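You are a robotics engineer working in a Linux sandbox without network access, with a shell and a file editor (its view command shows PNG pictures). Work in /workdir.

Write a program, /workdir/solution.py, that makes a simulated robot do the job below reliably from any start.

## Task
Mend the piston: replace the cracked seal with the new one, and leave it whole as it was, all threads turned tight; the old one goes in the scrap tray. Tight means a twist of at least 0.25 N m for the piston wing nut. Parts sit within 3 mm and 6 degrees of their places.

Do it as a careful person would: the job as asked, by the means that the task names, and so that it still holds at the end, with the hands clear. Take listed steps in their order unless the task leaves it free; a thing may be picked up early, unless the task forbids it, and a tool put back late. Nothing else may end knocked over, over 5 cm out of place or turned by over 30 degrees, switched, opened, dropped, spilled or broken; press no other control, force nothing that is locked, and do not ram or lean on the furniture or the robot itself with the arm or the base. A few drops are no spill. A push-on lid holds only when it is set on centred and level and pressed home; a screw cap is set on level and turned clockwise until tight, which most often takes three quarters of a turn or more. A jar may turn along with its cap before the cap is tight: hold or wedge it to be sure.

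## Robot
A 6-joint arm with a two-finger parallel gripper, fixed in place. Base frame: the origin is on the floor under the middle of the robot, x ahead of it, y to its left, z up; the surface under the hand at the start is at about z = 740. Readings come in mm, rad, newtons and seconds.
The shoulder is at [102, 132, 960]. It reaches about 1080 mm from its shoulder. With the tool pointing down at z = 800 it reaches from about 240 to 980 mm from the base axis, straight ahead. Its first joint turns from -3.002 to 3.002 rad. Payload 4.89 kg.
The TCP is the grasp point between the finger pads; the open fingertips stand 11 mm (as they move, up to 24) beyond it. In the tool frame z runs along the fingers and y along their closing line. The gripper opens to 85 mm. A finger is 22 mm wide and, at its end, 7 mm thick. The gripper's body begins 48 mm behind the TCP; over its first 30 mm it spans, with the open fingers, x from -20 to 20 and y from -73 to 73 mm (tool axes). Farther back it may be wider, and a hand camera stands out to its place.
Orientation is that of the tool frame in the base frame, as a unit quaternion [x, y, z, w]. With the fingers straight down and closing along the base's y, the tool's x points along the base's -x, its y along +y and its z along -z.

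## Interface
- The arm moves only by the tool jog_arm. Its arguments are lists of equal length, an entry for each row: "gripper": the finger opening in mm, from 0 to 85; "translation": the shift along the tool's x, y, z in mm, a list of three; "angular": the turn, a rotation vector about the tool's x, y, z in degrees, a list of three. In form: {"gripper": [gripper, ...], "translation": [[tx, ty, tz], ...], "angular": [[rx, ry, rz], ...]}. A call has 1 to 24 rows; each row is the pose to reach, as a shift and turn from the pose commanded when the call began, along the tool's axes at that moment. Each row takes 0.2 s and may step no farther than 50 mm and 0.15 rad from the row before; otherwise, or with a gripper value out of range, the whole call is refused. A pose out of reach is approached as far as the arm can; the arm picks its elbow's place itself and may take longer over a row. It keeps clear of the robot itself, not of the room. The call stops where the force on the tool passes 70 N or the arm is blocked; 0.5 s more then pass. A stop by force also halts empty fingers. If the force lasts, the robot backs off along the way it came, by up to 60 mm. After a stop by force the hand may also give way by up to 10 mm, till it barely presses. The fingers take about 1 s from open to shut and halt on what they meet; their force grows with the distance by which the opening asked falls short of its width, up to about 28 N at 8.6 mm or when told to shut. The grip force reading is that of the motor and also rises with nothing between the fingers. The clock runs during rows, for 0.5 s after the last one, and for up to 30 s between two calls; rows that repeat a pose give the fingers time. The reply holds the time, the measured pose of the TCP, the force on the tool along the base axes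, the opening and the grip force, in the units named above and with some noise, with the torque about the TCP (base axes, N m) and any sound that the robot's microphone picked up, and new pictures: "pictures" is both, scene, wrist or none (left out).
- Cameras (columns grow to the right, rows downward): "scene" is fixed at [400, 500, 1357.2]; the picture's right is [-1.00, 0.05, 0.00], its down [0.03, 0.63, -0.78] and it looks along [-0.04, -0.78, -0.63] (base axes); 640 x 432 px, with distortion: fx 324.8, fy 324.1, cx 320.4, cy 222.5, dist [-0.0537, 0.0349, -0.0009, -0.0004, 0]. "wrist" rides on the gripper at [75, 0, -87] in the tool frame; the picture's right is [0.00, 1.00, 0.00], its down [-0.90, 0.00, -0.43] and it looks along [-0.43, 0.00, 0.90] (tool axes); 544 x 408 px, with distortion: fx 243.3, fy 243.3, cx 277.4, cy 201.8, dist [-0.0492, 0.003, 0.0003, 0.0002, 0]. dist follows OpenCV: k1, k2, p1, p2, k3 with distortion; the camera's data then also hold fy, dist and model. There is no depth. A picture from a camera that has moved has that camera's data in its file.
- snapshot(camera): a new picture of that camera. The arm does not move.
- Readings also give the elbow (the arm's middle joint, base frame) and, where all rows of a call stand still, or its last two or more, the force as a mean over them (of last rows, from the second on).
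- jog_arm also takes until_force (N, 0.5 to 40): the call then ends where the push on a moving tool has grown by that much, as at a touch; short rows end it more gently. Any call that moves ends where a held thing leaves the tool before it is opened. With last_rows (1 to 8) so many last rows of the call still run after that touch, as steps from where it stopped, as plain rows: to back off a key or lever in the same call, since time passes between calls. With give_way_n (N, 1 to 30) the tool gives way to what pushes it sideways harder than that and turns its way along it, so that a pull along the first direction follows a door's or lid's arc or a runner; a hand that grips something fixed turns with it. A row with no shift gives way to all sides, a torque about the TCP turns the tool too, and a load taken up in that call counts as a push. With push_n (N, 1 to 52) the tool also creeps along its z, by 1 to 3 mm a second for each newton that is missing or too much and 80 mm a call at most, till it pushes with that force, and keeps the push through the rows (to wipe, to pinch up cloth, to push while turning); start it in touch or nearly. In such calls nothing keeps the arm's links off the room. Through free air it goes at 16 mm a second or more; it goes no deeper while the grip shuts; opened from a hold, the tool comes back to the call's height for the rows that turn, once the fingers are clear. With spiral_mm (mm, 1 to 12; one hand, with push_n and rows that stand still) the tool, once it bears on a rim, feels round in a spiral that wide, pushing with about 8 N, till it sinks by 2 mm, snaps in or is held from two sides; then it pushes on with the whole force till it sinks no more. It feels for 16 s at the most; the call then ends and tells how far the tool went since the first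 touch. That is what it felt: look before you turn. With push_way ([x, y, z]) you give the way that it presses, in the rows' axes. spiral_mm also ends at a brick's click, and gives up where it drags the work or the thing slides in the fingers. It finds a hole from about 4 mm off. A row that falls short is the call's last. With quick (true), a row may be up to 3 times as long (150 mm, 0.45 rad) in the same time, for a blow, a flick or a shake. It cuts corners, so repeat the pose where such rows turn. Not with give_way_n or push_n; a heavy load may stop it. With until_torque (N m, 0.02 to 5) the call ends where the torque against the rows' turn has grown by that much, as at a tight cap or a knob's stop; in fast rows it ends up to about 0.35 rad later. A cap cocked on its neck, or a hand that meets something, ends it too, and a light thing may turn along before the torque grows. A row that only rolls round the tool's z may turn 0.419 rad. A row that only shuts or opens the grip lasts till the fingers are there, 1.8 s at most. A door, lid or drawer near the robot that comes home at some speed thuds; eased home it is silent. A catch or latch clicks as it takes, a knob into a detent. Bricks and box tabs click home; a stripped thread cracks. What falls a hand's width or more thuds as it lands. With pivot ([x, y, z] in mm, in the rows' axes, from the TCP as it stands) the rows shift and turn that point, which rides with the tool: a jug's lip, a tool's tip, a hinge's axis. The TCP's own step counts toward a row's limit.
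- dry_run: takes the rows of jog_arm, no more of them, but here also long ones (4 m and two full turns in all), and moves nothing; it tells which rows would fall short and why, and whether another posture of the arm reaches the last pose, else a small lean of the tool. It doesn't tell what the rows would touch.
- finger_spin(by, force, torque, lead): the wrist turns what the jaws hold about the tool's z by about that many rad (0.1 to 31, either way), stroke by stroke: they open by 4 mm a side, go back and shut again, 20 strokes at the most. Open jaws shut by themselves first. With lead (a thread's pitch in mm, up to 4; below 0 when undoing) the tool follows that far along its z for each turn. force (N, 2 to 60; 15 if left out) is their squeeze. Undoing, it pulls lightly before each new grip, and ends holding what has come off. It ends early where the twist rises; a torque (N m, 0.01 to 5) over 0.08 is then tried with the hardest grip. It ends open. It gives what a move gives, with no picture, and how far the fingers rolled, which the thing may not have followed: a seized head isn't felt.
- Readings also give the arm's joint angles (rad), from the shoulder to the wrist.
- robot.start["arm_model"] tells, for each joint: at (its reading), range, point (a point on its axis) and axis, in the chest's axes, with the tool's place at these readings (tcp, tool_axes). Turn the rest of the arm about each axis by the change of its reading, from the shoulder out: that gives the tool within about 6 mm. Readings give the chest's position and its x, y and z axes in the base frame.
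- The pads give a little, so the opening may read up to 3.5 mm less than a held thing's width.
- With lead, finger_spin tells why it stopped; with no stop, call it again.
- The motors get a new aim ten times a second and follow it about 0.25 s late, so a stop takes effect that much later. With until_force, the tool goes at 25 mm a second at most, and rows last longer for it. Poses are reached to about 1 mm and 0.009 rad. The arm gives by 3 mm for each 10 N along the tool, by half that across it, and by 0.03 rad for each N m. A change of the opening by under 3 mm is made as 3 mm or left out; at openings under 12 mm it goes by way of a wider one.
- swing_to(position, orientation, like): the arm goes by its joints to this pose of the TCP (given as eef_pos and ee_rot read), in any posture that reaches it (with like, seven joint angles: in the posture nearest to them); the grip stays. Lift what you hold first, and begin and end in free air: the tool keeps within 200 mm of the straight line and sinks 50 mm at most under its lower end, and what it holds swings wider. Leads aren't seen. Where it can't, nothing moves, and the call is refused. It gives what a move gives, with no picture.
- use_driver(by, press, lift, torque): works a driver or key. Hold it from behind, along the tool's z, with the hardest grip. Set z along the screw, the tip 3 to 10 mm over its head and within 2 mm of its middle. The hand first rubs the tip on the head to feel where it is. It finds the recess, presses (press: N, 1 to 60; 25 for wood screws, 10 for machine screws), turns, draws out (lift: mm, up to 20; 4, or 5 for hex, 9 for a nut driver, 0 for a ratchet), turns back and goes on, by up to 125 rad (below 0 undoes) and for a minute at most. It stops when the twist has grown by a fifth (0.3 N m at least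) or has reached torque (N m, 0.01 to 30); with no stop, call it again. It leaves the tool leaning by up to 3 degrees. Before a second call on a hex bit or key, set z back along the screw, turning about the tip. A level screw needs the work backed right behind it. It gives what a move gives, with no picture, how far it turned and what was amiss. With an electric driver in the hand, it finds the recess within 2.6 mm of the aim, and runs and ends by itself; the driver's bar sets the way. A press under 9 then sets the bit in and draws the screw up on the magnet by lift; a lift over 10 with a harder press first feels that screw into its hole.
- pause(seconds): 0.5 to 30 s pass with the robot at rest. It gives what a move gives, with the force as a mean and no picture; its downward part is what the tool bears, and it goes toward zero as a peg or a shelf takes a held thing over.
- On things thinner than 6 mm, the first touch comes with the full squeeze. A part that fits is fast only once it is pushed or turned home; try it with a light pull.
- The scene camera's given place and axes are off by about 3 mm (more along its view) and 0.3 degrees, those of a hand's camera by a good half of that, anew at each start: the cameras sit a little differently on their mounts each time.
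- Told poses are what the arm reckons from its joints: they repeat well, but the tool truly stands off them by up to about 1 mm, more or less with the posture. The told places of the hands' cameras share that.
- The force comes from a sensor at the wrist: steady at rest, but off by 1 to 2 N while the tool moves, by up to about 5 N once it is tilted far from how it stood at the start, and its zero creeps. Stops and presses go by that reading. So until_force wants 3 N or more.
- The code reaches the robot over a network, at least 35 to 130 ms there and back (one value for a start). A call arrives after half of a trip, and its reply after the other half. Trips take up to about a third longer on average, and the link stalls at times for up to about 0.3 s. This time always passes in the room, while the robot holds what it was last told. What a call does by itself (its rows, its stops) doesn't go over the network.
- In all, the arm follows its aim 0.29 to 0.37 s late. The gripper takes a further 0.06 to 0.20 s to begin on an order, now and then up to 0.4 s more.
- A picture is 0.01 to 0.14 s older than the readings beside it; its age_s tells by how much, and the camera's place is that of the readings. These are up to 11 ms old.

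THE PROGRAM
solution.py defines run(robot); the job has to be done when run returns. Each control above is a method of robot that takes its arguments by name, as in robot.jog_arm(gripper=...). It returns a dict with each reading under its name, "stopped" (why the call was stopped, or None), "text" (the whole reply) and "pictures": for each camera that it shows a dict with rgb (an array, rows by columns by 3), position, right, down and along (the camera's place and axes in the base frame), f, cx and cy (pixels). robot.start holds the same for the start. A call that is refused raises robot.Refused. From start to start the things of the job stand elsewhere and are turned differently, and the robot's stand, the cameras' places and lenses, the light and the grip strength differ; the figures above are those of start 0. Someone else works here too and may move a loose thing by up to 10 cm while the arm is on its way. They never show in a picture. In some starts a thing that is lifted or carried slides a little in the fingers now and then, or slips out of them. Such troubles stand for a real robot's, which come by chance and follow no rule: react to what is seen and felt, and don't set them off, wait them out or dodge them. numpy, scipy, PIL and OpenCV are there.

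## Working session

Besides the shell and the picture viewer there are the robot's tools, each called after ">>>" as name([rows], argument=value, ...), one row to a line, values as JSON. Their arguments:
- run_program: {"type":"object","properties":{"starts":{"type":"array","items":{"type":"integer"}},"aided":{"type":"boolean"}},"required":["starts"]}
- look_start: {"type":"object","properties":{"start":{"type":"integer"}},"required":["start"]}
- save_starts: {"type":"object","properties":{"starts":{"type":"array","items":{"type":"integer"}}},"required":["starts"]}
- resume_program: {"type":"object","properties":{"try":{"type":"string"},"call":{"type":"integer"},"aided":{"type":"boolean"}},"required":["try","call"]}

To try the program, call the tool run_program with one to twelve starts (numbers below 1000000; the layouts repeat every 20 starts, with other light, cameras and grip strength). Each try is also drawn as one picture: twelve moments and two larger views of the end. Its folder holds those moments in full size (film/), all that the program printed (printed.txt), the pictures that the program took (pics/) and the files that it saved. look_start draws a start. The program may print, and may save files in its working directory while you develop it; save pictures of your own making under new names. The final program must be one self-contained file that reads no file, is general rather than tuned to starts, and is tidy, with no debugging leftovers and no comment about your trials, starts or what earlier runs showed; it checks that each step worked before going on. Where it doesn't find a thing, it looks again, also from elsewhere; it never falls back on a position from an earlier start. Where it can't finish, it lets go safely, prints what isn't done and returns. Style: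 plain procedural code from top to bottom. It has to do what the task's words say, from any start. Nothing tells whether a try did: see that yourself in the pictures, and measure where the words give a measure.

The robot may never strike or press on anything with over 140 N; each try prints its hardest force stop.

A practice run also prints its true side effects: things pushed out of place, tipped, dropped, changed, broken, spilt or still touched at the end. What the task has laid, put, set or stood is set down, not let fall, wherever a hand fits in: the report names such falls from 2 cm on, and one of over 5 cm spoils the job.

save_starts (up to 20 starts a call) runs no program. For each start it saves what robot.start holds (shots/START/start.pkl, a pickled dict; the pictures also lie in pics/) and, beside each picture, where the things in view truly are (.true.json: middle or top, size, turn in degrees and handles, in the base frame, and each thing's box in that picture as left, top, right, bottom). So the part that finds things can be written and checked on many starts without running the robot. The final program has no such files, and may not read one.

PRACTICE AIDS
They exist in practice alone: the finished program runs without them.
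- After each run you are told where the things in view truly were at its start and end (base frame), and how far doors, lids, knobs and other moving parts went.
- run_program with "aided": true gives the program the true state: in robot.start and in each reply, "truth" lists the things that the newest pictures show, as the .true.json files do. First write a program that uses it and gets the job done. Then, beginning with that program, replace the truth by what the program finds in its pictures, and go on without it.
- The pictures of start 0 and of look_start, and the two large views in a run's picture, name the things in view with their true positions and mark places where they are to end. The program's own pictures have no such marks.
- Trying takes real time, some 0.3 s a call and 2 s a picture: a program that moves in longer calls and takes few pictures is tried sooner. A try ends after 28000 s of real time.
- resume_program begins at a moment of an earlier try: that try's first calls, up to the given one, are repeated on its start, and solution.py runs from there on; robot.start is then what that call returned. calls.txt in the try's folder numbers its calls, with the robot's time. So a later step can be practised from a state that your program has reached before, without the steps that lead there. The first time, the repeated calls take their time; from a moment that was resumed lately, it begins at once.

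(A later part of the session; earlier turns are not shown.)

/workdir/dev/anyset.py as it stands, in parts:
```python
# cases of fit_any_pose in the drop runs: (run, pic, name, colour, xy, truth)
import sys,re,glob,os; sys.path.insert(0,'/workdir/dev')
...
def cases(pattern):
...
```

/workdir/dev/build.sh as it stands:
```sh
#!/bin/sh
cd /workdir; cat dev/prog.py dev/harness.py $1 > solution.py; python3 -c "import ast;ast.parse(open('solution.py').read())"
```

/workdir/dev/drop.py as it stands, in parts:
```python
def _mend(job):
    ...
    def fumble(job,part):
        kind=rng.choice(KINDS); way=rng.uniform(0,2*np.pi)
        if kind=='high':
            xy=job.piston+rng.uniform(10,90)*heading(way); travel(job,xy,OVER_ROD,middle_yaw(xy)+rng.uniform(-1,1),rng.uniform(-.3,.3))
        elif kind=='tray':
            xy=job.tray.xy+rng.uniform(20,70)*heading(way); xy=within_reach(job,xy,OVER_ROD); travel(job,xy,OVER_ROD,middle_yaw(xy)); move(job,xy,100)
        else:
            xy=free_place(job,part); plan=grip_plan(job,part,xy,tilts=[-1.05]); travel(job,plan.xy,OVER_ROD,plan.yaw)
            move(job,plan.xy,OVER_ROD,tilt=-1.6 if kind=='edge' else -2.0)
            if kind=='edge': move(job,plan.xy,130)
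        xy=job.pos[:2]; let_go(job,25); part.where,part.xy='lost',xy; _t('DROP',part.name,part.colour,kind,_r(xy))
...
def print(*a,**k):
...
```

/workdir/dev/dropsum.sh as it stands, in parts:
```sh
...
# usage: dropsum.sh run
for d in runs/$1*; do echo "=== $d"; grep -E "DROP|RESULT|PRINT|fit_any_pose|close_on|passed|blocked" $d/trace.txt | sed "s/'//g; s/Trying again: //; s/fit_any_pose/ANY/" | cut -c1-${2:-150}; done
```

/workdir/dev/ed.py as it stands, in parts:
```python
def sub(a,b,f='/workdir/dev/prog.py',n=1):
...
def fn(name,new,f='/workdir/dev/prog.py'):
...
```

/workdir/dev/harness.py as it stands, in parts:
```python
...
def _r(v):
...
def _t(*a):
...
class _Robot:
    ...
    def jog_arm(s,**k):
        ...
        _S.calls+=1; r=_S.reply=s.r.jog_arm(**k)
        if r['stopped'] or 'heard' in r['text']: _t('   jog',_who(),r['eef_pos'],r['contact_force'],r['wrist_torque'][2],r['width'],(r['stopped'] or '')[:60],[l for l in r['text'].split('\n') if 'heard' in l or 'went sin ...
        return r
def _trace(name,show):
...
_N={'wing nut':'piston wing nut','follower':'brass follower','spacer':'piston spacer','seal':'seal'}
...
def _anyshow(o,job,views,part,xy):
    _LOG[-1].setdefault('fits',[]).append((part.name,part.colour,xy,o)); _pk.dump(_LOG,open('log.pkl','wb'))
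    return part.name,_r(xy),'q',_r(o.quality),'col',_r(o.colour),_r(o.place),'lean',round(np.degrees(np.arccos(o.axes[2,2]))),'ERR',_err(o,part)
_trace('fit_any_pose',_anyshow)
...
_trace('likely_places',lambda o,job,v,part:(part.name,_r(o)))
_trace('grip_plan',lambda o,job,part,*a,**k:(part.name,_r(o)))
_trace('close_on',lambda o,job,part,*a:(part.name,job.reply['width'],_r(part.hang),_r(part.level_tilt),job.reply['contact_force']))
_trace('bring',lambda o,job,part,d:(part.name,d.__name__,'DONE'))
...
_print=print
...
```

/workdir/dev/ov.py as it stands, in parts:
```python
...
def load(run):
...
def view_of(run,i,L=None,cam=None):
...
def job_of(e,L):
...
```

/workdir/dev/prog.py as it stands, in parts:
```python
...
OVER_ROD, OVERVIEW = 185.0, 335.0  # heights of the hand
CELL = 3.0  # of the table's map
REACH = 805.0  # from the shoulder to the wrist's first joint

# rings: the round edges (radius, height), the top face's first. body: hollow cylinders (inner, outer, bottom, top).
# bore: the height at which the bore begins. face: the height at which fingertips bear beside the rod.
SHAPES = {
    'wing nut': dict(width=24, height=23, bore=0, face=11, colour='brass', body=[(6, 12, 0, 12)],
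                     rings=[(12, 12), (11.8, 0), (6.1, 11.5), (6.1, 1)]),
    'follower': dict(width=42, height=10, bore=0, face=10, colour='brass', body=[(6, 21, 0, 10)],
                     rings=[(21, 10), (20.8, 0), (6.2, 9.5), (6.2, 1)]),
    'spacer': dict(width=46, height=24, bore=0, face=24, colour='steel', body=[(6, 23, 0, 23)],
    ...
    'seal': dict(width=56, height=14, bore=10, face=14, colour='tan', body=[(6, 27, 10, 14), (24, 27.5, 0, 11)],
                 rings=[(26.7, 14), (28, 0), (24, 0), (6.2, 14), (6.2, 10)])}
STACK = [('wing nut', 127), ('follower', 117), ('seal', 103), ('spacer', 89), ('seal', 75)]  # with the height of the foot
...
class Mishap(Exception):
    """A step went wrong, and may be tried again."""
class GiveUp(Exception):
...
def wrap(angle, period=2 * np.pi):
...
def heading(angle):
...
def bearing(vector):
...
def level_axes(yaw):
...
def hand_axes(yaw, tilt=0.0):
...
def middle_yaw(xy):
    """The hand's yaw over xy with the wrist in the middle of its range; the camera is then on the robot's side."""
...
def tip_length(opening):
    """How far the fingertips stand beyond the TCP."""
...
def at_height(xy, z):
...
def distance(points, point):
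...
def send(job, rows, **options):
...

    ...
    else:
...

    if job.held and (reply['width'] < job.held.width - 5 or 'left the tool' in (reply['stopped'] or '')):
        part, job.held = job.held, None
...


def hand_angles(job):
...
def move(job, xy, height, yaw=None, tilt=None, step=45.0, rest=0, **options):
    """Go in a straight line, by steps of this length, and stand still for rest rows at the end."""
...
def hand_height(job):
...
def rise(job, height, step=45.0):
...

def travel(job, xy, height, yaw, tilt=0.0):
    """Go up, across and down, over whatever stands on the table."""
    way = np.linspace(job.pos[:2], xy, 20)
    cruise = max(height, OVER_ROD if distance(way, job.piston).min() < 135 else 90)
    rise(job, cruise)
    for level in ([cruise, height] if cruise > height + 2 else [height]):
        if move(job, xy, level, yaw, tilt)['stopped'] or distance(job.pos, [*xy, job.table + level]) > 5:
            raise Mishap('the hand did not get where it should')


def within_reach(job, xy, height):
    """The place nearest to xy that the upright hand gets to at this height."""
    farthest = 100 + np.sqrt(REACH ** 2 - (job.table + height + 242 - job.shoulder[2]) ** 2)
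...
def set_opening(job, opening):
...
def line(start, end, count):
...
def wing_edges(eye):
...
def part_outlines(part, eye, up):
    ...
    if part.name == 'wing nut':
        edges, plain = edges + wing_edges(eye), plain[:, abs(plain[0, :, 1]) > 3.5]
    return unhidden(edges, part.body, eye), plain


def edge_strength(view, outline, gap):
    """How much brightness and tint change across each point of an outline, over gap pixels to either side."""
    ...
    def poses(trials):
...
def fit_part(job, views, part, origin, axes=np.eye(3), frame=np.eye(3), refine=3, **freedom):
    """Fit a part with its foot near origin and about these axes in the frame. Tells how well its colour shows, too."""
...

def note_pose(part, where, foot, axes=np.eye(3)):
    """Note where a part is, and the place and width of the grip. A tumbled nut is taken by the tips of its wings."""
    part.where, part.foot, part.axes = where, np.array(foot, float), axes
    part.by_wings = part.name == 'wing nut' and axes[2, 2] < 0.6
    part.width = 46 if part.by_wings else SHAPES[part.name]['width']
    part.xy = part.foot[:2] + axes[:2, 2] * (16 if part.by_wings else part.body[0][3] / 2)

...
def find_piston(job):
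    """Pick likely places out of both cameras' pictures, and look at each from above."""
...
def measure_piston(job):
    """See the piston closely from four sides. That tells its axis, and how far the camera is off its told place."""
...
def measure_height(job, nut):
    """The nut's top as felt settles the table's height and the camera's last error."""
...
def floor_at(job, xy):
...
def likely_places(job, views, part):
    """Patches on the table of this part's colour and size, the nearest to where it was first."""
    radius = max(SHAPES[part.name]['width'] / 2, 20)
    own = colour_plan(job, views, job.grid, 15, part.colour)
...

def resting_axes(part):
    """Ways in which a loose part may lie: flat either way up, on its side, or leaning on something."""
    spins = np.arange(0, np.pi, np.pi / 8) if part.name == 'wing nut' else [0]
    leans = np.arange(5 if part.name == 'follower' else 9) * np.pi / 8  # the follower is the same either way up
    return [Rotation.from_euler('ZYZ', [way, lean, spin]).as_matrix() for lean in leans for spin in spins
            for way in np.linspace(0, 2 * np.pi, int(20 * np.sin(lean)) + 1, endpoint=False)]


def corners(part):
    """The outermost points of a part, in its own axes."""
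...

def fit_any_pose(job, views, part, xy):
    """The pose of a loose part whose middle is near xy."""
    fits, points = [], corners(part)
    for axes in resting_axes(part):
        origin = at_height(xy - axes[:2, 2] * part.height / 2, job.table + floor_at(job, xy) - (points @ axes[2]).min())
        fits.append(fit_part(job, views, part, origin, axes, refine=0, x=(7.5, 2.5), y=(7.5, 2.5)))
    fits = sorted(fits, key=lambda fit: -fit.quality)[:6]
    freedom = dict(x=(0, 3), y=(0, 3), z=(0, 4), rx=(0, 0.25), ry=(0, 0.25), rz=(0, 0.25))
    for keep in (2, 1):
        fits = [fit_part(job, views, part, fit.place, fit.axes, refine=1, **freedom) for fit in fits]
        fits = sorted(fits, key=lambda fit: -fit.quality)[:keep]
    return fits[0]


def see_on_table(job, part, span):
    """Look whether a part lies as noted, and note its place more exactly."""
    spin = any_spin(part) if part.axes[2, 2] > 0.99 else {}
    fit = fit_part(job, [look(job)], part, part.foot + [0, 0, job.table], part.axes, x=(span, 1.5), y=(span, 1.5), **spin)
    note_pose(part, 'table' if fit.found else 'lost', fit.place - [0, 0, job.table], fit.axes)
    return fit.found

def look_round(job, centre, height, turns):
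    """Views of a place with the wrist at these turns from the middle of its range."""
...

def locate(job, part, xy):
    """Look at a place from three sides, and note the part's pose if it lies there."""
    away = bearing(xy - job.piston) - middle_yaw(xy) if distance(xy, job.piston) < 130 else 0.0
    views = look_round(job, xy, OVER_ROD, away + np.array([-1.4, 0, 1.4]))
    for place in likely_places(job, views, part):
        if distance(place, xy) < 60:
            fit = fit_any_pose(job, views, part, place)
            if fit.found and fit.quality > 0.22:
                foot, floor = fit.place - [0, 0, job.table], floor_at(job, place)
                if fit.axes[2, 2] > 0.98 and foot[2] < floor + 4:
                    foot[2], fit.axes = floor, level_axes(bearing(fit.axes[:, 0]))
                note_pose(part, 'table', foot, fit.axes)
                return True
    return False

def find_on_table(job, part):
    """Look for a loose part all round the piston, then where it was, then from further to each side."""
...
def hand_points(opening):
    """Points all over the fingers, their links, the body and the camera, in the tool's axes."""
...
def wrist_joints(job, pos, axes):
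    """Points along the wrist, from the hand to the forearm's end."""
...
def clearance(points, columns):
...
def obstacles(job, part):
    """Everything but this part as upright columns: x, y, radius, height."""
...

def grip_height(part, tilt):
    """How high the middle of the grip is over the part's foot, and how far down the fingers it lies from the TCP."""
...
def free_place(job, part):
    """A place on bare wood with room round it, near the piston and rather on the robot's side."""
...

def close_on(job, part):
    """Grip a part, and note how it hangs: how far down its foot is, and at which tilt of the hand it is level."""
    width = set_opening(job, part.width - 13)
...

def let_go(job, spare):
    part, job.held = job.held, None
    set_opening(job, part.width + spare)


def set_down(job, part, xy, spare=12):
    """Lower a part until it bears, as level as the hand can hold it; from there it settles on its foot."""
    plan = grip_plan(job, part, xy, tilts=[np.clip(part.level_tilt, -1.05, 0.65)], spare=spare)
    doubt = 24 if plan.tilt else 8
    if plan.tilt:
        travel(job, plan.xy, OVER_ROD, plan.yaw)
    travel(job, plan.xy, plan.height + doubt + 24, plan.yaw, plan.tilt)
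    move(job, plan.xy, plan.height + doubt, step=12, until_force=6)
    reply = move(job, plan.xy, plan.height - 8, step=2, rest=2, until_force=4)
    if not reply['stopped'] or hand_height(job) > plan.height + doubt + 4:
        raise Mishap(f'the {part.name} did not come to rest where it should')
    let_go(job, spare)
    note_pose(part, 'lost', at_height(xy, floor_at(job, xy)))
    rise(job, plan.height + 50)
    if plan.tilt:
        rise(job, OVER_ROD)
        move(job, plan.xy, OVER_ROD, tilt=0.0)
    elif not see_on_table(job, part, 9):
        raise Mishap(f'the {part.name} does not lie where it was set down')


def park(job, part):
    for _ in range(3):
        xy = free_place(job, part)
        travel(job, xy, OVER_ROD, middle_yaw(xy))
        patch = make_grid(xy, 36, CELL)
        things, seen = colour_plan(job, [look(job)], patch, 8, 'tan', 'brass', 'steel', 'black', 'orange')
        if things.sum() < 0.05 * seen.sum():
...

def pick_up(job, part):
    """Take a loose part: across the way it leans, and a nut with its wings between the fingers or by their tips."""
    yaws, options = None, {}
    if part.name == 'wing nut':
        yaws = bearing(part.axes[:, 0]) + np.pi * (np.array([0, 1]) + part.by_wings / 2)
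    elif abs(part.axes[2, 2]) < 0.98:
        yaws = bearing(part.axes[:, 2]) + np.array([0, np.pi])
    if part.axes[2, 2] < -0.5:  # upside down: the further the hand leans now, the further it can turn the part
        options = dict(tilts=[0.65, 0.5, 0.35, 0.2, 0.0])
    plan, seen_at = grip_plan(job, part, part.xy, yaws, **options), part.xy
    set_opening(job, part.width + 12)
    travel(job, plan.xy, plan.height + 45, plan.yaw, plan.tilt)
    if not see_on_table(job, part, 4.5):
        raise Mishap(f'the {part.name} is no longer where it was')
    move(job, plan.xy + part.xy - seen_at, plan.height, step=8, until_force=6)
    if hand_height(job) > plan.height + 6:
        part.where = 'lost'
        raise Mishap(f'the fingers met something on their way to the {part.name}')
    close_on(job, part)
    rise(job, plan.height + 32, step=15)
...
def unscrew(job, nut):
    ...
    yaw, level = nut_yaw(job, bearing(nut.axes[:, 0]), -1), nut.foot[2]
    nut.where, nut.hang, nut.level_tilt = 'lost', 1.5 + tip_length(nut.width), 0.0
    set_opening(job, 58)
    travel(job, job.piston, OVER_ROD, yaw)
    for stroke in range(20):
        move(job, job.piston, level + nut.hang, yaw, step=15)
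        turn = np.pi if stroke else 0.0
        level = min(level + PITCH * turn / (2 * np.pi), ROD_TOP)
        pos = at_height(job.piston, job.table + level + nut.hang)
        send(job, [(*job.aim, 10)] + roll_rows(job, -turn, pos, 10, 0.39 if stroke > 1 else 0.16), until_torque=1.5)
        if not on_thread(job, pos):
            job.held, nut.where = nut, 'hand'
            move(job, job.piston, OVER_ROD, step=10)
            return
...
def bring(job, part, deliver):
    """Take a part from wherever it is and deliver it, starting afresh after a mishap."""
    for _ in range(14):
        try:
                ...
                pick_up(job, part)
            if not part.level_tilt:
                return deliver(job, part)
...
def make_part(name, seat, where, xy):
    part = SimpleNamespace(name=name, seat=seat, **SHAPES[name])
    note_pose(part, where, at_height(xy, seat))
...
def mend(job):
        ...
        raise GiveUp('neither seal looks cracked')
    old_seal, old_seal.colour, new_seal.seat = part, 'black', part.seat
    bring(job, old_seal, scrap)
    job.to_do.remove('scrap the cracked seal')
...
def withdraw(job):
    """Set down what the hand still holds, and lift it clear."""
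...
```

```bash
cd /workdir; cp dev/prog.py dev/prog_v2.py; cat dev/ed.py; cat > /tmp/e1.py <<'E'
import sys; sys.path.insert(0,'dev')
from ed import *
sub("rings=[(26.7, 14), (28, 0), (24, 0), (6.2, 14), (6.2, 10)])}","rings=[(26.7, 14), (28, 0), (24.8, 0), (23.5, 10), (6.2, 14), (6.5, 10)])}")
sub("REACH = 805.0  # from the shoulder to the wrist's first joint\n","REACH = 805.0  # from the shoulder to the wrist's first joint\nLEAST_TILT, MOST_TILT = -1.05, 0.7  # with which the hand stays clear of the table\n")
sub("if job.held and (reply['width'] < job.held.width - 5 or","if job.held and (reply['width'] < job.opening + 5 or")
fn('travel','''
def travel(job, xy, height, yaw, tilt=0.0):
    """Go up, across and gently down, over whatever stands on the table."""
    way = np.linspace(job.pos[:2], xy, 20)
    cruise = max(height, OVER_ROD if distance(way, job.piston).min() < 135 else 90)
    rise(job, cruise)
    reply = move(job, xy, cruise, yaw, tilt)
    if height < cruise and not reply['stopped'] and distance(job.pos[:2], xy) < 30:
        reply = move(job, xy, height, yaw, tilt, until_force=10)
    if reply['stopped'] or distance(job.pos, [*xy, job.table + height]) > 5:
        raise Mishap('the hand did not get where it should')
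''')
fn('note_pose','''
def note_pose(part, where, foot, axes=np.eye(3)):
    part.where, part.foot, part.axes = where, np.array(foot, float), axes
    part.xy = part.foot[:2] + axes[:2, 2] * part.height / 2
''')
fn('resting_axes','''
def resting_axes(part):
    """Ways in which a loose part may lie: flat either way up, on its side, or leaning on something."""
    spins = np.arange(0, np.pi, np.pi / 8) if part.name == 'wing nut' else [0]
    leans = np.arange(5 if part.name == 'follower' else 9) * np.pi / 8  # the follower is the same either way up
    return [Rotation.from_euler('ZYZ', [way, lean, spin]).as_matrix() for lean in leans for spin in spins
            for way in np.linspace(0, 2 * np.pi, int(20 * np.sin(lean)) + 1, endpoint=False)]
''')
fn('fit_any_pose','''
def fit_any_pose(job, views, part, xy):
    """The pose of a loose part whose middle is near xy."""
    points, floor = corners(part), job.table + floor_at(job, xy)

    def merit(fit):
        sunk = floor - fit.place[2] - (points @ fit.axes[2]).min()
        as_left = fit.axes[:2, 2] @ part.axes[:2, 2]  # the ends of a part on its side may look alike
        return fit.quality + 0.3 * min(fit.colour, 0.6) - 0.02 * max(sunk - 2, 0) + 0.06 * as_left

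    fits = []
    for axes in resting_axes(part):
        origin = at_height(xy - axes[:2, 2] * part.height / 2, floor - (points @ axes[2]).min())
        fits.append(fit_part(job, views, part, origin, axes, refine=0, x=(7.5, 2.5), y=(7.5, 2.5)))
    freedom = dict(x=(0, 3), y=(0, 3), z=(0, 3), rx=(0, 0.25), ry=(0, 0.25), rz=(0, 0.25))
    for keep in (8, 3):
        fits = [fit_part(job, views, part, fit.place, fit.axes, refine=1, **freedom)
                for fit in sorted(fits, key=merit)[-keep:]]
    return max(fits, key=merit)
''')
E
python3 /tmp/e1.py; cat > dev/t_any.py <<'E'
import sys,time; sys.path.insert(0,'/workdir/dev')
from anyset import *
from multiprocessing import Pool
def one(c):
    run,i,name,colour,xy,t=c; L=load(run); part=make_part(name,0,'lost',np.zeros(2)); part.colour=colour
    vs=[view_of(run,j,L,L[i]['cam'])[0] for j in (i-2,i-1,i)]; job=job_of(L[i],L); job.table=L[i]['table']; job.wood=L[i]['wood']
    t0=time.process_time(); f=fit_any_pose(job,vs,part,xy); lean=np.degrees(np.arccos(f.axes[2,2])); mid=f.place+f.axes[:,2]*part.height/2
    if t and t['centre'][2]>800: t=None
    gap=f.place[2]+(corners(part)@f.axes[2]).min()-job.table
    bad=t and min(abs(lean-t['tilt']),abs(lean-180+t['tilt']) if name=='follower' else 99)>12
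    return '%s:%d %s %s q%.2f c%.2f l%d/%s gap%.0f %s %.0fs %s'%(run[9:],i,name,colour[:2],f.quality,f.colour,lean,t and t['tilt'],gap,(mid-t['centre']).round().astype(int) if t else '',time.process_time()-t0,'BAD' if bad else '')
if __name__=='__main__':
    cv2.setNumThreads(1)
    C=[c for c in cases(sys.argv[1]) if len(sys.argv)<3 or c[2] in sys.argv[2:]]
    seen={}; D=[]
    for c in C:
        k=(c[0],c[2],c[3],c[5] and c[5]['tilt']); seen[k]=seen.get(k,0)+1
        if seen[k]<=3: D.append(c)
    print('\n'.join(Pool(2).map(one,D,1)))
E
OMP_NUM_THREADS=1 OPENBLAS_NUM_THREADS=1 python3 dev/t_any.py '020*'
```

```text
def sub(a,b,f='/workdir/dev/prog.py',n=1):
    s=open(f).read(); assert s.count(a)>=1,('missing',a[:60]); assert n==0 or s.count(a)==n,('count',s.count(a),a[:60]); open(f,'w').write(s.replace(a,b))
def fn(name,new,f='/workdir/dev/prog.py'):
    import re
    s=open(f).read(); a=s.index('\ndef %s('%name)+1; m=re.search(r'\n\n\n(?=\S)',s[a:]); b=a+m.start() if m else len(s)-1
    open(f,'w').write(s[:a]+new.strip('\n')+s[b:] if new.strip() else s[:a]+s[b+3:])
10:13 seal ta q0.53 c1.00 l0/0 gap-1 [1 0 0] 1s 
10:19 wing nut br q0.26 c0.59 l111/130 gap4 [-6 -1 13] 5s BAD
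10:22 wing nut br q0.28 c0.25 l68/130 gap3 [ 2 -5 12] 5s BAD
10:47 follower br q0.46 c0.94 l89/90 gap-2 [ 1 -1  0] 1s 
10:55 follower br q0.58 c0.90 l5/0 gap-1 [0 0 2] 1s 
10:67 seal ta q0.42 c0.88 l178/180 gap-0 [ 0 -1  1] 1s 
10:75 seal ta q0.45 c0.54 l172/171 gap-0 [ 1 -1  0] 1s 
10:82 seal ta q0.45 c0.51 l171/171 gap0 [ 1 -1  1] 1s 
10:97 seal ta q0.41 c0.78 l178/180 gap-0 [0 0 1] 1s 
10:105 seal ta q0.41 c0.41 l179/180 gap0 [ 1 -1  1] 1s 
10:121 seal ta q0.41 c0.48 l178/None gap-0  1s 
10:145 seal ta q0.41 c0.75 l178/None gap-1  1s 
10:153 seal ta q0.44 c0.60 l172/172 gap-0 [1 0 1] 1s 
10:177 spacer st q0.45 c0.92 l87/90 gap1 [ 3 -2  0] 1s 
10:184 spacer st q0.46 c0.95 l87/90 gap2 [ 3 -2  0] 1s 
10:275 seal bl q0.44 c1.00 l14/16 gap0 [0 0 1] 1s 
10:283 seal bl q0.44 c1.00 l0/0 gap-0 [ 0 -1  1] 1s 
10:293 follower br q0.38 c0.94 l90/90 gap-2 [1 0 0] 1s 
10:301 follower br q0.58 c0.67 l4/None gap-1  1s 
14:13 seal ta q0.52 c0.98 l0/0 gap-1 [0 1 0] 1s 
14:19 wing nut br q0.23 c0.45 l89/0 gap2 [-5  1 15] 5s BAD
14:26 wing nut br q0.26 c0.47 l91/0 gap3 [-6  0 17] 5s BAD
14:47 follower br q0.19 c0.67 l68/None gap-1  1s 
14:47 follower br q0.55 c1.00 l1/0 gap-0 [0 0 0] 1s 
14:56 seal ta q0.36 c0.66 l178/None gap-1  1s 
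14:64 seal ta q0.35 c0.71 l179/180 gap-1 [0 1 0] 1s 
14:72 seal ta q0.37 c0.76 l179/180 gap-1 [0 1 0] 1s 
14:80 seal ta q0.36 c0.74 l179/180 gap-1 [0 0 0] 1s 
14:104 seal ta q0.36 c0.74 l179/None gap-1  1s 
14:128 seal ta q0.37 c0.76 l179/None gap-1  1s 
14:168 spacer st q0.53 c0.80 l81/None gap-0  1s 
14:175 spacer st q0.49 c0.77 l103/None gap3  1s 
14:266 seal bl q0.28 c1.00 l179/None gap-2  1s 
14:274 seal bl q0.29 c1.00 l179/None gap-2  1s 
3:13 seal ta q0.53 c0.94 l0/0 gap-2 [ 1  0 -1] 1s 
3:19 wing nut br q0.43 c0.94 l87/90 gap-1 [ 1 -1  0] 5s 
3:26 wing nut br q0.40 c0.95 l90/90 gap-1 [ 1 -1  0] 5s 
3:33 wing nut br q0.43 c0.95 l97/90 gap-2 [ 3 -1 -1] 5s 
3:120 follower br q0.56 c0.71 l1/0 gap3 [0 0 0] 1s 
3:128 follower br q0.58 c0.73 l4/0 gap-1 [ 0 -1  1] 1s 
3:137 seal ta q0.39 c0.84 l179/180 gap-1 [1 0 0] 1s 
3:144 seal ta q0.40 c0.84 l179/180 gap-1 [ 1  0 -1] 1s 
3:194 seal ta q0.42 c0.49 l179/180 gap-1 [ 0 -1  0] 1s 
3:210 seal ta q0.41 c0.50 l179/None gap-1  1s 
3:233 seal ta q0.39 c0.75 l179/None gap-1  1s 
3:240 spacer st q0.18 c0.36 l61/None gap3  1s 
3:243 spacer st q0.57 c1.00 l177/None gap-2  1s 
3:251 spacer st q0.33 c0.94 l91/None gap-2  1s 
8:13 seal ta q0.47 c0.97 l1/0 gap0 [-1  0  1] 1s 
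8:19 wing nut br q0.15 c1.00 l119/130 gap-2 [0 0 0] 5s 
8:26 wing nut br q0.16 c1.00 l118/130 gap-1 [0 0 1] 5s 
8:47 follower br q0.21 c0.57 l64/None gap2  1s 
8:50 follower br q0.40 c0.85 l89/90 gap-3 [-1  1 -2] 1s 
8:58 follower br q0.56 c0.65 l7/180 gap-1 [-1  0  2] 1s 
8:70 seal ta q0.34 c0.57 l176/None gap2  1s 
8:77 seal ta q0.35 c0.59 l179/None gap1  1s 
8:106 seal ta q0.34 c0.48 l179/None gap1  2s 
8:114 seal ta q0.31 c0.73 l167/171 gap-2 [ 0 -1  1] 1s 
8:121 seal ta q0.33 c0.73 l172/171 gap1 [0 0 2] 1s 
8:158 spacer st q0.33 c0.90 l81/90 gap-2 [-3  3  1] 1s 
8:166 spacer st q0.61 c1.00 l170/None gap-2  1s 
8:174 spacer st q0.31 c0.96 l97/90 gap-2 [-1 -3  0] 1s 
8:182 spacer st q0.56 c1.00 l3/0 gap-0 [0 1 1] 1s 
8:191 seal bl q0.28 c1.00 l178/None gap-1  1s 
```

```bash
cd /workdir; cat > /tmp/e2.py <<'E'
import sys; sys.path.insert(0,'dev')
from ed import *
fn('resting_axes','''
def resting_axes(part):
    """Ways in which a loose part may lie: flat either way up, on its side, or leaning on something."""
    leans = np.arange(5 if part.name == 'follower' else 9) * np.pi / 8  # the follower is the same either way up
    if part.name == 'wing nut':  # its wings stay about level
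        turns = itertools.product(np.arange(24) * np.pi / 12, leans, np.pi / 2 + np.array([-0.35, 0, 0.35]))
    else:
        turns = [(way, lean, 0) for lean in leans
                 for way in np.linspace(0, 2 * np.pi, int(20 * np.sin(lean)) + 1, endpoint=False)]
    return Rotation.from_euler('ZYZ', list(turns)).as_matrix()
''')
sub("""        edges, plain = edges + wing_edges(eye), plain[:, abs(plain[0, :, 1]) > 3.5]
""","""        edges, plain = edges + wing_edges(eye), plain[:, abs(plain[0, :, 1]) > 3.5]
        if abs(up[1]) > 0.5:
            faces = [line((side * 15, 2 * up[1], 9), (side * 20.5, 2 * up[1], 20), 8) for side in (1, -1)]
            plain = np.concatenate([plain] + faces, 1)
""")
E
python3 /tmp/e2.py; OMP_NUM_THREADS=1 OPENBLAS_NUM_THREADS=1 python3 dev/t_any.py '020*' 'wing nut';  python3 dev/fits.py a.png fit 020_start8:19 020_start14:19 020_start3:19 020_start10:19
```

```text
10:19 wing nut br q0.29 c0.42 l129/130 gap2 [ 1  0 -1] 6s 
10:22 wing nut br q0.36 c0.26 l122/130 gap3 [1 0 1] 6s 
14:19 wing nut br q0.38 c0.67 l7/0 gap-4 [ 0  1 -2] 6s 
14:26 wing nut br q0.23 c0.22 l108/0 gap1 [ 3 -4  1] 6s BAD
3:19 wing nut br q0.44 c0.97 l87/90 gap-2 [ 1 -1  0] 6s 
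3:26 wing nut br q0.43 c0.98 l88/90 gap-1 [ 1 -1  0] 6s 
3:33 wing nut br q0.42 c0.99 l91/90 gap-2 [ 2  0 -1] 5s 
8:19 wing nut br q0.24 c0.99 l122/130 gap-1 [0 0 0] 6s 
8:26 wing nut br q0.38 c1.00 l124/130 gap-3 [ 0 -1 -1] 6s 
```

View /workdir/a.png

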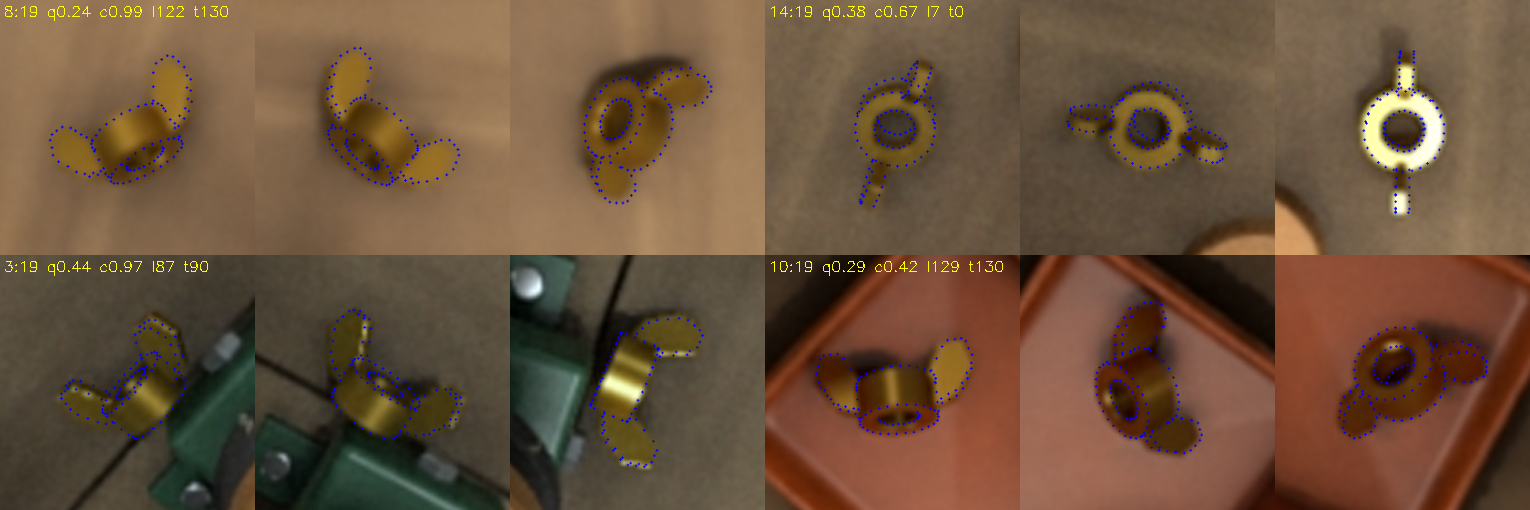

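```bash
cd /workdir; cat > /tmp/e3.py <<'E'
import sys; sys.path.insert(0,'dev')
from ed import *
fn('resting_axes','''
def resting_axes(part, lean):
    """Ways in which a loose part may lie with its axis at this angle from upright."""
    if part.name == 'wing nut':  # its wings stay about level
        turns = itertools.product(np.arange(24) * np.pi / 12, [lean], np.pi / 2 + np.array([-0.35, 0, 0.35]))
    else:
        turns = [(way, lean, 0) for way in np.linspace(0, 2 * np.pi, int(20 * np.sin(lean)) + 1, endpoint=False)]
    return Rotation.from_euler('ZYZ', list(turns)).as_matrix()
''')
fn('fit_any_pose','''
def fit_any_pose(job, views, part, xy):
    """The pose of a loose part whose middle is near xy: flat either way up, on its side, or leaning on something."""
    points, floor = corners(part), job.table + floor_at(job, xy)

    def rated_fit(origin, axes, **search):
        fit = fit_part(job, views, part, origin, axes, **search)
        fit.gap = fit.place[2] + (points @ fit.axes[2]).min() - floor
        as_left = fit.axes[:2, 2] @ part.axes[:2, 2]  # the two ends of a part on its side may look alike
        fit.merit = fit.quality + 0.3 * min(fit.colour, 0.6) + 0.02 * min(fit.gap + 2, 0) + 0.06 * as_left
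        return fit

    def best(fits, count):
        return sorted(fits, key=lambda fit: -fit.merit)[:count]

    fits = []
    for lean in np.arange(5 if part.name == 'follower' else 9) * np.pi / 8:  # the follower is alike either way up
        fits += best([rated_fit(at_height(xy - axes[:2, 2] * part.height / 2, floor - (points @ axes[2]).min()), axes,
                                refine=0, x=(7.5, 2.5), y=(7.5, 2.5)) for axes in resting_axes(part, lean)], 2)
    freedom = dict(x=(0, 3), y=(0, 3), z=(0, 3), rx=(0, 0.25), ry=(0, 0.25), rz=(0, 0.25))
    for keep in (4, 2, 1):
        fits = best([rated_fit(fit.place, fit.axes, refine=1, **freedom) for fit in fits], keep)
    return fits[0]
''')
fn('locate','''
def locate(job, part, xy):
    """Look at a place from three sides, and note the part's pose if it lies there."""
    away = bearing(xy - job.piston) - middle_yaw(xy) if distance(xy, job.piston) < 130 else 0.0
    views = look_round(job, xy, OVER_ROD, away + np.array([-1.4, 0, 1.4]))
    fits = [fit_any_pose(job, views, part, place) for place in likely_places(job, views, part) if distance(place, xy) < 60]
    fit = max(fits, key=lambda fit: fit.merit, default=None)
    if fit is None or fit.merit < 0.35:
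        return False
    note_pose(part, 'table', fit.place - [0, 0, job.table + (fit.gap if fit.gap < 4 else 0)], fit.axes)
    if fit.gap < 4 and fit.axes[2, 2] > 0.98:
        note_pose(part, 'table', at_height(part.xy, floor_at(job, part.xy)), level_axes(bearing(fit.axes[:, 0])))
    return True
''')
fn('grip_height','''
def make_plan(job, columns, pos, yaw, tilt, opening):
    """A pose of the hand, with the room that it leaves the hand and the wrist, and a score for choosing among poses."""
    axes, middle = hand_axes(yaw, tilt), middle_yaw(pos)
    wrist = wrist_joints(job, pos, axes)
    stretch = distance(wrist[3] + [0, 0, job.table], job.shoulder)
    close = columns[distance(columns[:, :2], pos[:2]) < max(200, distance(job.piston, pos[:2]) + 1)]
    room = min(clearance(hand_points(opening) @ axes.T + pos, close), clearance(wrist, columns) - 55,
               wrist[:, 2].min() - 75, REACH - stretch, stretch - 230, 20)
    score = 3 * min(room, 6) + 0.3 * room - 2 * abs(yaw - middle)
    return SimpleNamespace(xy=pos[:2], height=pos[2], yaw=yaw, tilt=tilt, room=room, score=score)


def wrist_yaws(xy, yaws=None):
    """These yaws, or else many, as the wrist takes them over xy."""
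    middle = middle_yaw(xy)
    return middle + (np.linspace(-2.8, 2.8, 29) if yaws is None else np.clip(wrap(yaws - middle), -2.9, 2.9))


def make_grip(point, width, yaws, up, proper=True):
    """up is what the hand will try to turn upright. Only a proper grip can right the part; another just moves it."""
    return SimpleNamespace(point=point, width=width, yaws=yaws, up=up, proper=proper)


def grips(part):
    """The ways to take a loose part, the better one first."""
    wings, axis, vertical = part.axes[:, 0], part.axes[:, 2], np.array([0, 0, 1.0])
    middle, both_ways = part.foot + axis * part.body[0][3] / 2, np.array([0, np.pi])
    if part.name == 'wing nut':
        along = bearing(wings) + both_ways
        hub = make_grip(middle, part.width, along, vertical - wings * wings[2], axis[2] > 0.85)
        tips = make_grip(part.foot + axis * 17, 48, along + np.pi / 2, axis, False)
        return [hub, tips] if axis[2] > 0.85 or abs(wings[2]) > 0.25 else [tips, hub]
    up, slant = axis * (np.sign(axis[2]) if part.any_way_up else 1), distance(axis[:2], 0)
    if slant < 0.2:
        return [make_grip(middle, part.width, None, up)]
    along = bearing(axis) + both_ways
    across = part.width * abs(axis[2]) + part.height * slant
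    return [make_grip(middle, part.width, along, up),
            make_grip(middle + vertical * 0.2 * part.width * slant, across, along + np.pi / 2, vertical, False)]


def lean_of(up, yaw):
    """How far a direction leans to the camera's side. One that points down is righted by leaning the hand back."""
    return wrap(np.arctan2(heading(yaw) @ up[:2], up[2]) - 0.7) + 0.7
''')
fn('grip_plan','''
def grip_plan(job, part):
    """A pose for taking a loose part that leaves the hand room, lets it right the part, and hasn't just failed."""
    columns, choices = obstacles(job, part), []
    bottom = part.foot[2] + (corners(part) @ part.axes[2]).min()
    for grip in grips(part):
        plans = []
        for tilt, yaw in itertools.product((0.0, 0.2, 0.35, 0.5, MOST_TILT), wrist_yaws(part.xy, grip.yaws)):
            lowest = bottom + 1.5 + 11 * np.sin(tilt)  # for the middle of the fingertips
            height = max(grip.point[2], lowest + 4)
            along = tip_length(grip.width) - min((height - lowest) / np.cos(tilt), 10)
            pos = at_height(grip.point[:2], height) - hand_axes(yaw, tilt)[:, 2] * along
            plan = make_plan(job, columns, pos, yaw, tilt, grip.width + 12)
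            plan.grip, plan.level_tilt = grip, tilt - lean_of(grip.up, yaw)
            failures = sum(abs(wrap(old.yaw - yaw)) < 0.3 and old.tilt == tilt for old in part.failed)
            still_leaning = abs(plan.level_tilt - np.clip(plan.level_tilt, LEAST_TILT, MOST_TILT))
            plan.score -= 8 * (tilt > 0) + 10 * tilt + 40 * max(still_leaning - 0.5, 0) + 7 * failures ** 2
            plan.room -= 3 * failures
            plans.append(plan)
        choices.append(max(plans, key=lambda plan: plan.score + 100 * (plan.room > 0)))
    return max(choices, key=lambda plan: min(plan.room, 0))
''')
fn('close_on','''
def note_hold(job, part, ready=True, level_tilt=0.0):
    """Note how a part sits in the hand: whether it can be delivered so, and at which tilt of the hand it is level."""
    job.held, part.where, part.ready, part.level_tilt, part.failed = part, 'hand', ready, level_tilt, []
    part.held_foot = (part.foot + [0, 0, job.table] - job.pos) @ job.axes
    part.held_axes, part.hang = job.axes.T @ part.axes, part.held_foot[2]


def close_on(job, part, width, give=4.5):
    """Shut the fingers, which should meet the part at this width or by give under it."""
    met = set_opening(job, max(width - give - 9.5, 0))
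    if not max(width - give, 6) < met < width + 3:
        part.where = 'lost'
        set_opening(job, width + 12)
        raise Mishap(f'the fingers did not close on the {part.name}')
''')
fn('let_go','''
def let_go(job, spare):
    job.held = None
    set_opening(job, job.reply['width'] + spare + 1)
''')
fn('set_down','''
def set_down(job, part, xy, spare=12):
    """Lower a part until it bears, as upright as the hand can hold it, and see how it has settled."""
    tilt, opening, columns = np.clip(part.level_tilt, LEAST_TILT, MOST_TILT), job.reply['width'], obstacles(job, part)
    middle = part.held_foot + part.held_axes[:, 2] * part.height / 2
    points = np.vstack([corners(part) @ part.held_axes.T + part.held_foot, [(x, 0, tip_length(opening)) for x in (-11, 11)]])
    height = floor_at(job, xy) - (points @ hand_axes(0, tilt)[2]).min()
    plan = max((make_plan(job, columns, at_height(xy - hand_axes(yaw, tilt)[:2] @ middle, height), yaw, tilt, opening + spare)
                for yaw in wrist_yaws(xy)), key=lambda plan: plan.score)
    if tilt:
        travel(job, plan.xy, OVER_ROD, plan.yaw)
    travel(job, plan.xy, height + 35, plan.yaw, tilt)
    if not move(job, plan.xy, height + 10, step=12, until_force=6)['stopped']:
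        move(job, plan.xy, height - 12, step=2, rest=2, until_force=4)
    if not job.reply['stopped'] or hand_height(job) > height + 18:
        job.bare &= distance(job.grid, xy) > 30
        raise Mishap(f'the {part.name} did not come to rest where it should')
    axes = job.axes @ part.held_axes
    if 0.9 < tilt - part.level_tilt < 1.7:  # drawn along the table, a part on its edge turns over between the fingers
        move(job, plan.xy - 24 * heading(plan.yaw), hand_height(job), step=1.5, push_n=15, push_way=list(-job.axes[2]))
    let_go(job, spare)
    foot = at_height(xy - axes[:2, 2] * part.height / 2, floor_at(job, xy) - (corners(part) @ axes[2]).min())
    note_pose(part, 'lost', foot, axes)
    rise(job, height + 50)
    if not (see_on_table(job, part, 9) if part.ready else locate(job, part, xy)):
        raise Mishap(f'the {part.name} does not lie where it was set down')
''')
fn('pick_up','''
def pick_up(job, part):
    plan = grip_plan(job, part)
    grip, seen_at = plan.grip, part.xy
    ready = grip.proper and not plan.tilt and abs(plan.level_tilt) < 0.1 and grip.up[2] > 0.98
    part.failed.append(plan)
    set_opening(job, grip.width + 12)
    travel(job, plan.xy, plan.height + 45, plan.yaw, plan.tilt)
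    if ready and not see_on_table(job, part, 4.5):
        part.failed.pop()
        raise Mishap(f'the {part.name} is no longer where it was')
    part.where = 'lost'
    move(job, plan.xy + part.xy - seen_at, plan.height, step=8, until_force=6)
    if hand_height(job) > plan.height + 6:
        raise Mishap(f'the fingers met something on their way to the {part.name}')
    close_on(job, part, grip.width, 4.5 if ready else 16)
    note_hold(job, part, ready, 0.0 if ready else plan.level_tilt)
    rise(job, plan.height + 32, step=15)
''')
sub("""    close_on(job, part)
    move(job, job.piston, OVER_ROD, step=8)""","""    close_on(job, part, part.width)
    note_hold(job, part)
    move(job, job.piston, OVER_ROD, step=8)""")
sub("""    nut.where, nut.hang, nut.level_tilt = 'lost', 1.5 + tip_length(nut.width), 0.0
""","""    nut.where, hang = 'lost', 1.5 + tip_length(nut.width)
""")
sub("move(job, job.piston, level + nut.hang, yaw, step=15)","move(job, job.piston, level + hang, yaw, step=15)")
sub("job.table + level + nut.hang)","job.table + level + hang)")
sub("""            job.held, nut.where = nut, 'hand'
""","""            note_pose(nut, 'rod', job.pos - [0, 0, job.table + hang], level_axes(hand_angles(job)[0]))
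            note_hold(job, nut)
""")
sub("if not part.level_tilt:","if part.ready:")
sub("part = SimpleNamespace(name=name, seat=seat, **SHAPES[name])","part = SimpleNamespace(name=name, seat=seat, any_way_up=name == 'follower', failed=[], **SHAPES[name])")
sub("    old_seal, old_seal.colour, new_seal.seat = part, 'black', part.seat\n","    old_seal, new_seal.seat = part, part.seat\n    old_seal.colour, old_seal.any_way_up = 'black', True\n")
sub("radius = max(SHAPES[part.name]['width'] / 2, 20)","radius = max(part.width / 2, 20)")
E
python3 /tmp/e3.py; OMP_NUM_THREADS=1 OPENBLAS_NUM_THREADS=1 python3 dev/t_any.py '020*' | grep -E "BAD|nut|spacer"
```

```text
10:19 wing nut br q0.29 c0.41 l129/130 gap2 [1 0 0] 7s 
10:22 wing nut br q0.30 c0.36 l130/130 gap2 [1 0 0] 7s 
10:177 spacer st q0.46 c0.89 l97/90 gap-0 [ 3 -2 -1] 2s 
10:184 spacer st q0.46 c0.91 l97/90 gap2 [ 3 -2  1] 2s 
14:19 wing nut br q0.38 c0.67 l7/0 gap-4 [ 0  1 -2] 7s 
14:26 wing nut br q0.38 c0.67 l5/0 gap-3 [ 0  1 -1] 6s 
14:168 spacer st q0.49 c0.79 l100/None gap2  2s 
14:175 spacer st q0.48 c0.78 l101/None gap2  2s 
3:19 wing nut br q0.43 c0.99 l87/90 gap-2 [ 1 -1  0] 7s 
3:26 wing nut br q0.42 c0.98 l89/90 gap-2 [ 1  0 -1] 7s 
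3:33 wing nut br q0.41 c0.99 l92/90 gap-2 [ 2  0 -1] 7s 
3:240 spacer st q0.18 c0.25 l67/None gap2  2s 
3:243 spacer st q0.57 c1.00 l177/None gap-2  2s 
3:251 spacer st q0.33 c0.94 l91/None gap-2  2s 
8:19 wing nut br q0.38 c1.00 l125/130 gap-2 [ 0 -1 -1] 7s 
8:26 wing nut br q0.25 c1.00 l118/130 gap-4 [ 0 -1 -2] 7s 
8:158 spacer st q0.33 c0.88 l81/90 gap-2 [-4  2  1] 2s 
8:166 spacer st q0.61 c1.00 l169/None gap-2  2s 
8:174 spacer st q0.31 c0.96 l97/90 gap-2 [-1 -3  0] 2s 
8:182 spacer st q0.56 c1.00 l3/0 gap-0 [0 1 1] 2s 
```

```bash
cd /workdir; cat > /tmp/e4.py <<'E'
import sys; sys.path.insert(0,'dev')
from ed import *
sub("        part.failed.pop()\n","")
fn('make_grip','''
def make_grip(point, width, yaws, up, final=True):
    """up is the direction in the part that the hand should turn upright. Only in a final grip can it be delivered."""
    return SimpleNamespace(point=point, width=width, yaws=yaws, up=up, final=final)
''')
sub("ready = grip.proper and","ready = grip.final and")
sub("for _ in range(14):","for _ in range(TRIES):")
sub("CELL = 3.0  # of the table's map\n","CELL = 3.0  # of the table's map\nTRIES = 14  # for each step\n")
H='/workdir/dev/harness.py'
sub("_trace('close_on',lambda o,job,part,*a:(part.name,job.reply['width'],_r(part.hang),_r(part.level_tilt),job.reply['contact_force']))",
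"""_trace('note_hold',lambda o,job,part,*a:(part.name,job.reply['width'],'hang',_r(part.hang),'level',_r(part.level_tilt),bool(part.ready)))
_trace('set_opening',lambda o,job,*a:(_r(a[0]),o,job.reply['contact_force']))""",H)
sub("_trace('grip_plan',lambda o,job,part,*a,**k:(part.name,_r(o)))","_trace('grip_plan',lambda o,job,part,*a,**k:(part.name,'w%.0f yaw %.1f tilt %.2f level %.2f room %.1f h %.1f'%(o.grip.width,o.yaw,o.tilt,o.level_tilt,o.room,o.height)))",H)
sub("if r['stopped'] or 'heard' in r['text']:","if r['stopped'] or 'heard' in r['text'] or 'push_n' in k:",H)
sub("return part.name,_r(xy),'q',_r(o.quality),'col',_r(o.colour),_r(o.place),","return part.name,_r(xy),'q',_r(o.quality),'m',_r(o.merit),",H)
E
python3 /tmp/e4.py
cat > dev/drop.py <<'E'

def _mend(job):
    rng=np.random.default_rng(int(abs(job.pos[0]*100+job.pos[1]*7))+SEED)
    find_piston(job); measure_piston(job)
    stack=[make_part(name,seat,'rod',job.piston) for name,seat in STACK]
    nut,new_seal=stack[0],make_part('seal',0,'lost',job.piston)
    job.parts=stack+[new_seal]; measure_height(job,nut); find_on_table(job,new_seal)
    stack[4].colour='black'; stack[4].any_way_up=True
    def fumble(job,part):
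        way=rng.uniform(0,2*np.pi)
        if kind=='high':
            xy=job.piston+rng.uniform(10,90)*heading(way); travel(job,xy,OVER_ROD,middle_yaw(xy)+rng.uniform(-1,1),rng.uniform(-.3,.3))
        elif kind=='tray':
            xy=job.tray.xy+rng.uniform(20,70)*heading(way); xy=within_reach(job,xy,OVER_ROD); travel(job,xy,OVER_ROD,middle_yaw(xy)); move(job,xy,100)
        else:
            xy=free_place(job,part); cols=obstacles(job,part)
            plan=max((make_plan(job,cols,at_height(xy,30),y,-1.05,60) for y in wrist_yaws(xy)),key=lambda p:p.score); travel(job,plan.xy,OVER_ROD,plan.yaw)
            move(job,plan.xy,OVER_ROD,tilt=-1.6 if kind=='edge' else -2.0)
            if kind=='edge': move(job,plan.xy,130)
        xy=job.pos[:2]; let_go(job,25); part.where,part.xy='lost',xy; _t('DROP',part.name,part.colour,kind,_r(xy))
        rise(job,OVER_ROD); move(job,job.aim[0][:2],OVER_ROD,tilt=0.0)
    gone=[]
    for i,kinds in PLAN:
        part=job.parts[i]; kind=kinds and rng.choice(kinds.split())
        if any(part is g for g in gone): continue
        try:
            if kind: bring(job,part,fumble)
            bring(job,part,park)
            t=min([t for t in _S.truth if t['name'].endswith(_N[part.name])],key=lambda t:distance(np.array(t['centre'][:2]),part.xy),default=None)
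            if kind: _t('RESULT',part.name,part.colour,t and (t['tilt'],round(distance(np.array(t['centre'][:2]),part.xy),1)))
        except GiveUp as e:
            _t('RESULT GIVEUP',part.name,e); gone.append(part); withdraw(job)
            if part.where!='table': part.where='gone'
def print(*a,**k):
    if 'file' in k: _print(*a,**k)
    else: _t('PRINT',*a)
E
cat > dev/dropcfg.py <<'E'

SEED=0; TRIES=6; PLAN=[(5,'flip'),(0,'edge'),(0,'flip'),(5,'flip')]
E
cat > dev/dropsum.sh <<'E'
#!/bin/bash
# usage: dropsum.sh run
for d in runs/$1*; do echo "=== $d"; sed -n '/DROP/,/RESULT/p' $d/trace.txt | grep -E "DROP|RESULT|PRINT|fit_any_pose|grip_plan|passed|blocked${3}" | sed -E "s/'//g; s/Trying again: //; s/fit_any_pose/ANY/; s/^ *[0-9.]+ c[0-9]+ //; s/(\.[0-9])[0-9]([],])/\1\2/g; s/grip_plan (wing nut|\w+)/  plan/" | cut -c1-${2:-130}; done
E
dev/build.sh "dev/dropcfg.py dev/drop.py"
```

```text
(no output)
```

>>> run_program(starts=[1,5], aided=true)

```text
start 1: the program ran to its end; ended at 632 s after 326 calls; force stops 0; side effects: none; picture: runs/021_start1/film.png
truly, at the start (base frame, mm): seal middle [567.0, -44.0, 747.0], turned -150.0 degrees; piston spacer middle [650.0, -150.0, 841.0], turned -90.0 degrees; seal middle [650.0, -150.0, 850.0], turned -90.0 degrees; brass follower middle [650.0, -150.0, 862.0], turned -90.0 degrees; piston wing nut middle [650.0, -150.0, 878.0], turned -90.0 degrees; cracked seal middle [650.0, -150.0, 822.0], turned -90.0 degrees; scrap top [715.0, -238.0, 744.0], turned -118.0 degrees; scrap tray middle [715.0, -238.0, 753.0], turned -118.0 degrees
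truly, at the end (base frame, mm): seal middle [543.0, -130.0, 747.0], turned 163.0 degrees; piston spacer middle [650.0, -150.0, 841.0], turned -90.0 degrees; seal middle [650.0, -150.0, 850.0], turned -90.0 degrees; brass follower middle [650.0, -150.0, 862.0], turned -90.0 degrees; piston wing nut middle [603.0, -51.0, 751.0], turned -20.0 degrees; cracked seal middle [650.0, -150.0, 822.0], turned -90.0 degrees; scrap top [715.0, -238.0, 744.0], turned -118.0 degrees; scrap tray middle [715.0, -238.0, 753.0], turned -118.0 degrees
calls 326 pics 69 t 632.0

start 5: the program ran to its end; ended at 1000 s after 463 calls; force stops 0; side effects: none; picture: runs/021_start5/film.png
truly, at the start (base frame, mm): seal middle [640.0, -178.0, 747.0], turned 34.0 degrees; piston spacer middle [700.0, -150.0, 841.0], turned -90.0 degrees; seal middle [700.0, -150.0, 850.0], turned -90.0 degrees; brass follower middle [700.0, -150.0, 862.0], turned -90.0 degrees; piston wing nut middle [700.0, -150.0, 878.0], turned -90.0 degrees; cracked seal middle [700.0, -150.0, 822.0], turned -90.0 degrees; scrap top [782.0, -199.0, 744.0], turned -93.0 degrees; scrap tray middle [782.0, -199.0, 753.0], turned -93.0 degrees
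truly, at the end (base frame, mm): seal middle [592.0, -172.0, 747.0], turned -34.0 degrees; piston spacer middle [700.0, -150.0, 841.0], turned -90.0 degrees; seal middle [700.0, -150.0, 850.0], turned -90.0 degrees; brass follower middle [700.0, -150.0, 862.0], turned -90.0 degrees; piston wing nut middle [651.0, -51.0, 751.0], turned -146.0 degrees; cracked seal middle [700.0, -150.0, 822.0], turned -90.0 degrees; scrap top [782.0, -199.0, 744.0], turned -93.0 degrees; scrap tray middle [782.0, -199.0, 753.0], turned -93.0 degrees
calls 463 pics 88 t 999.9
```

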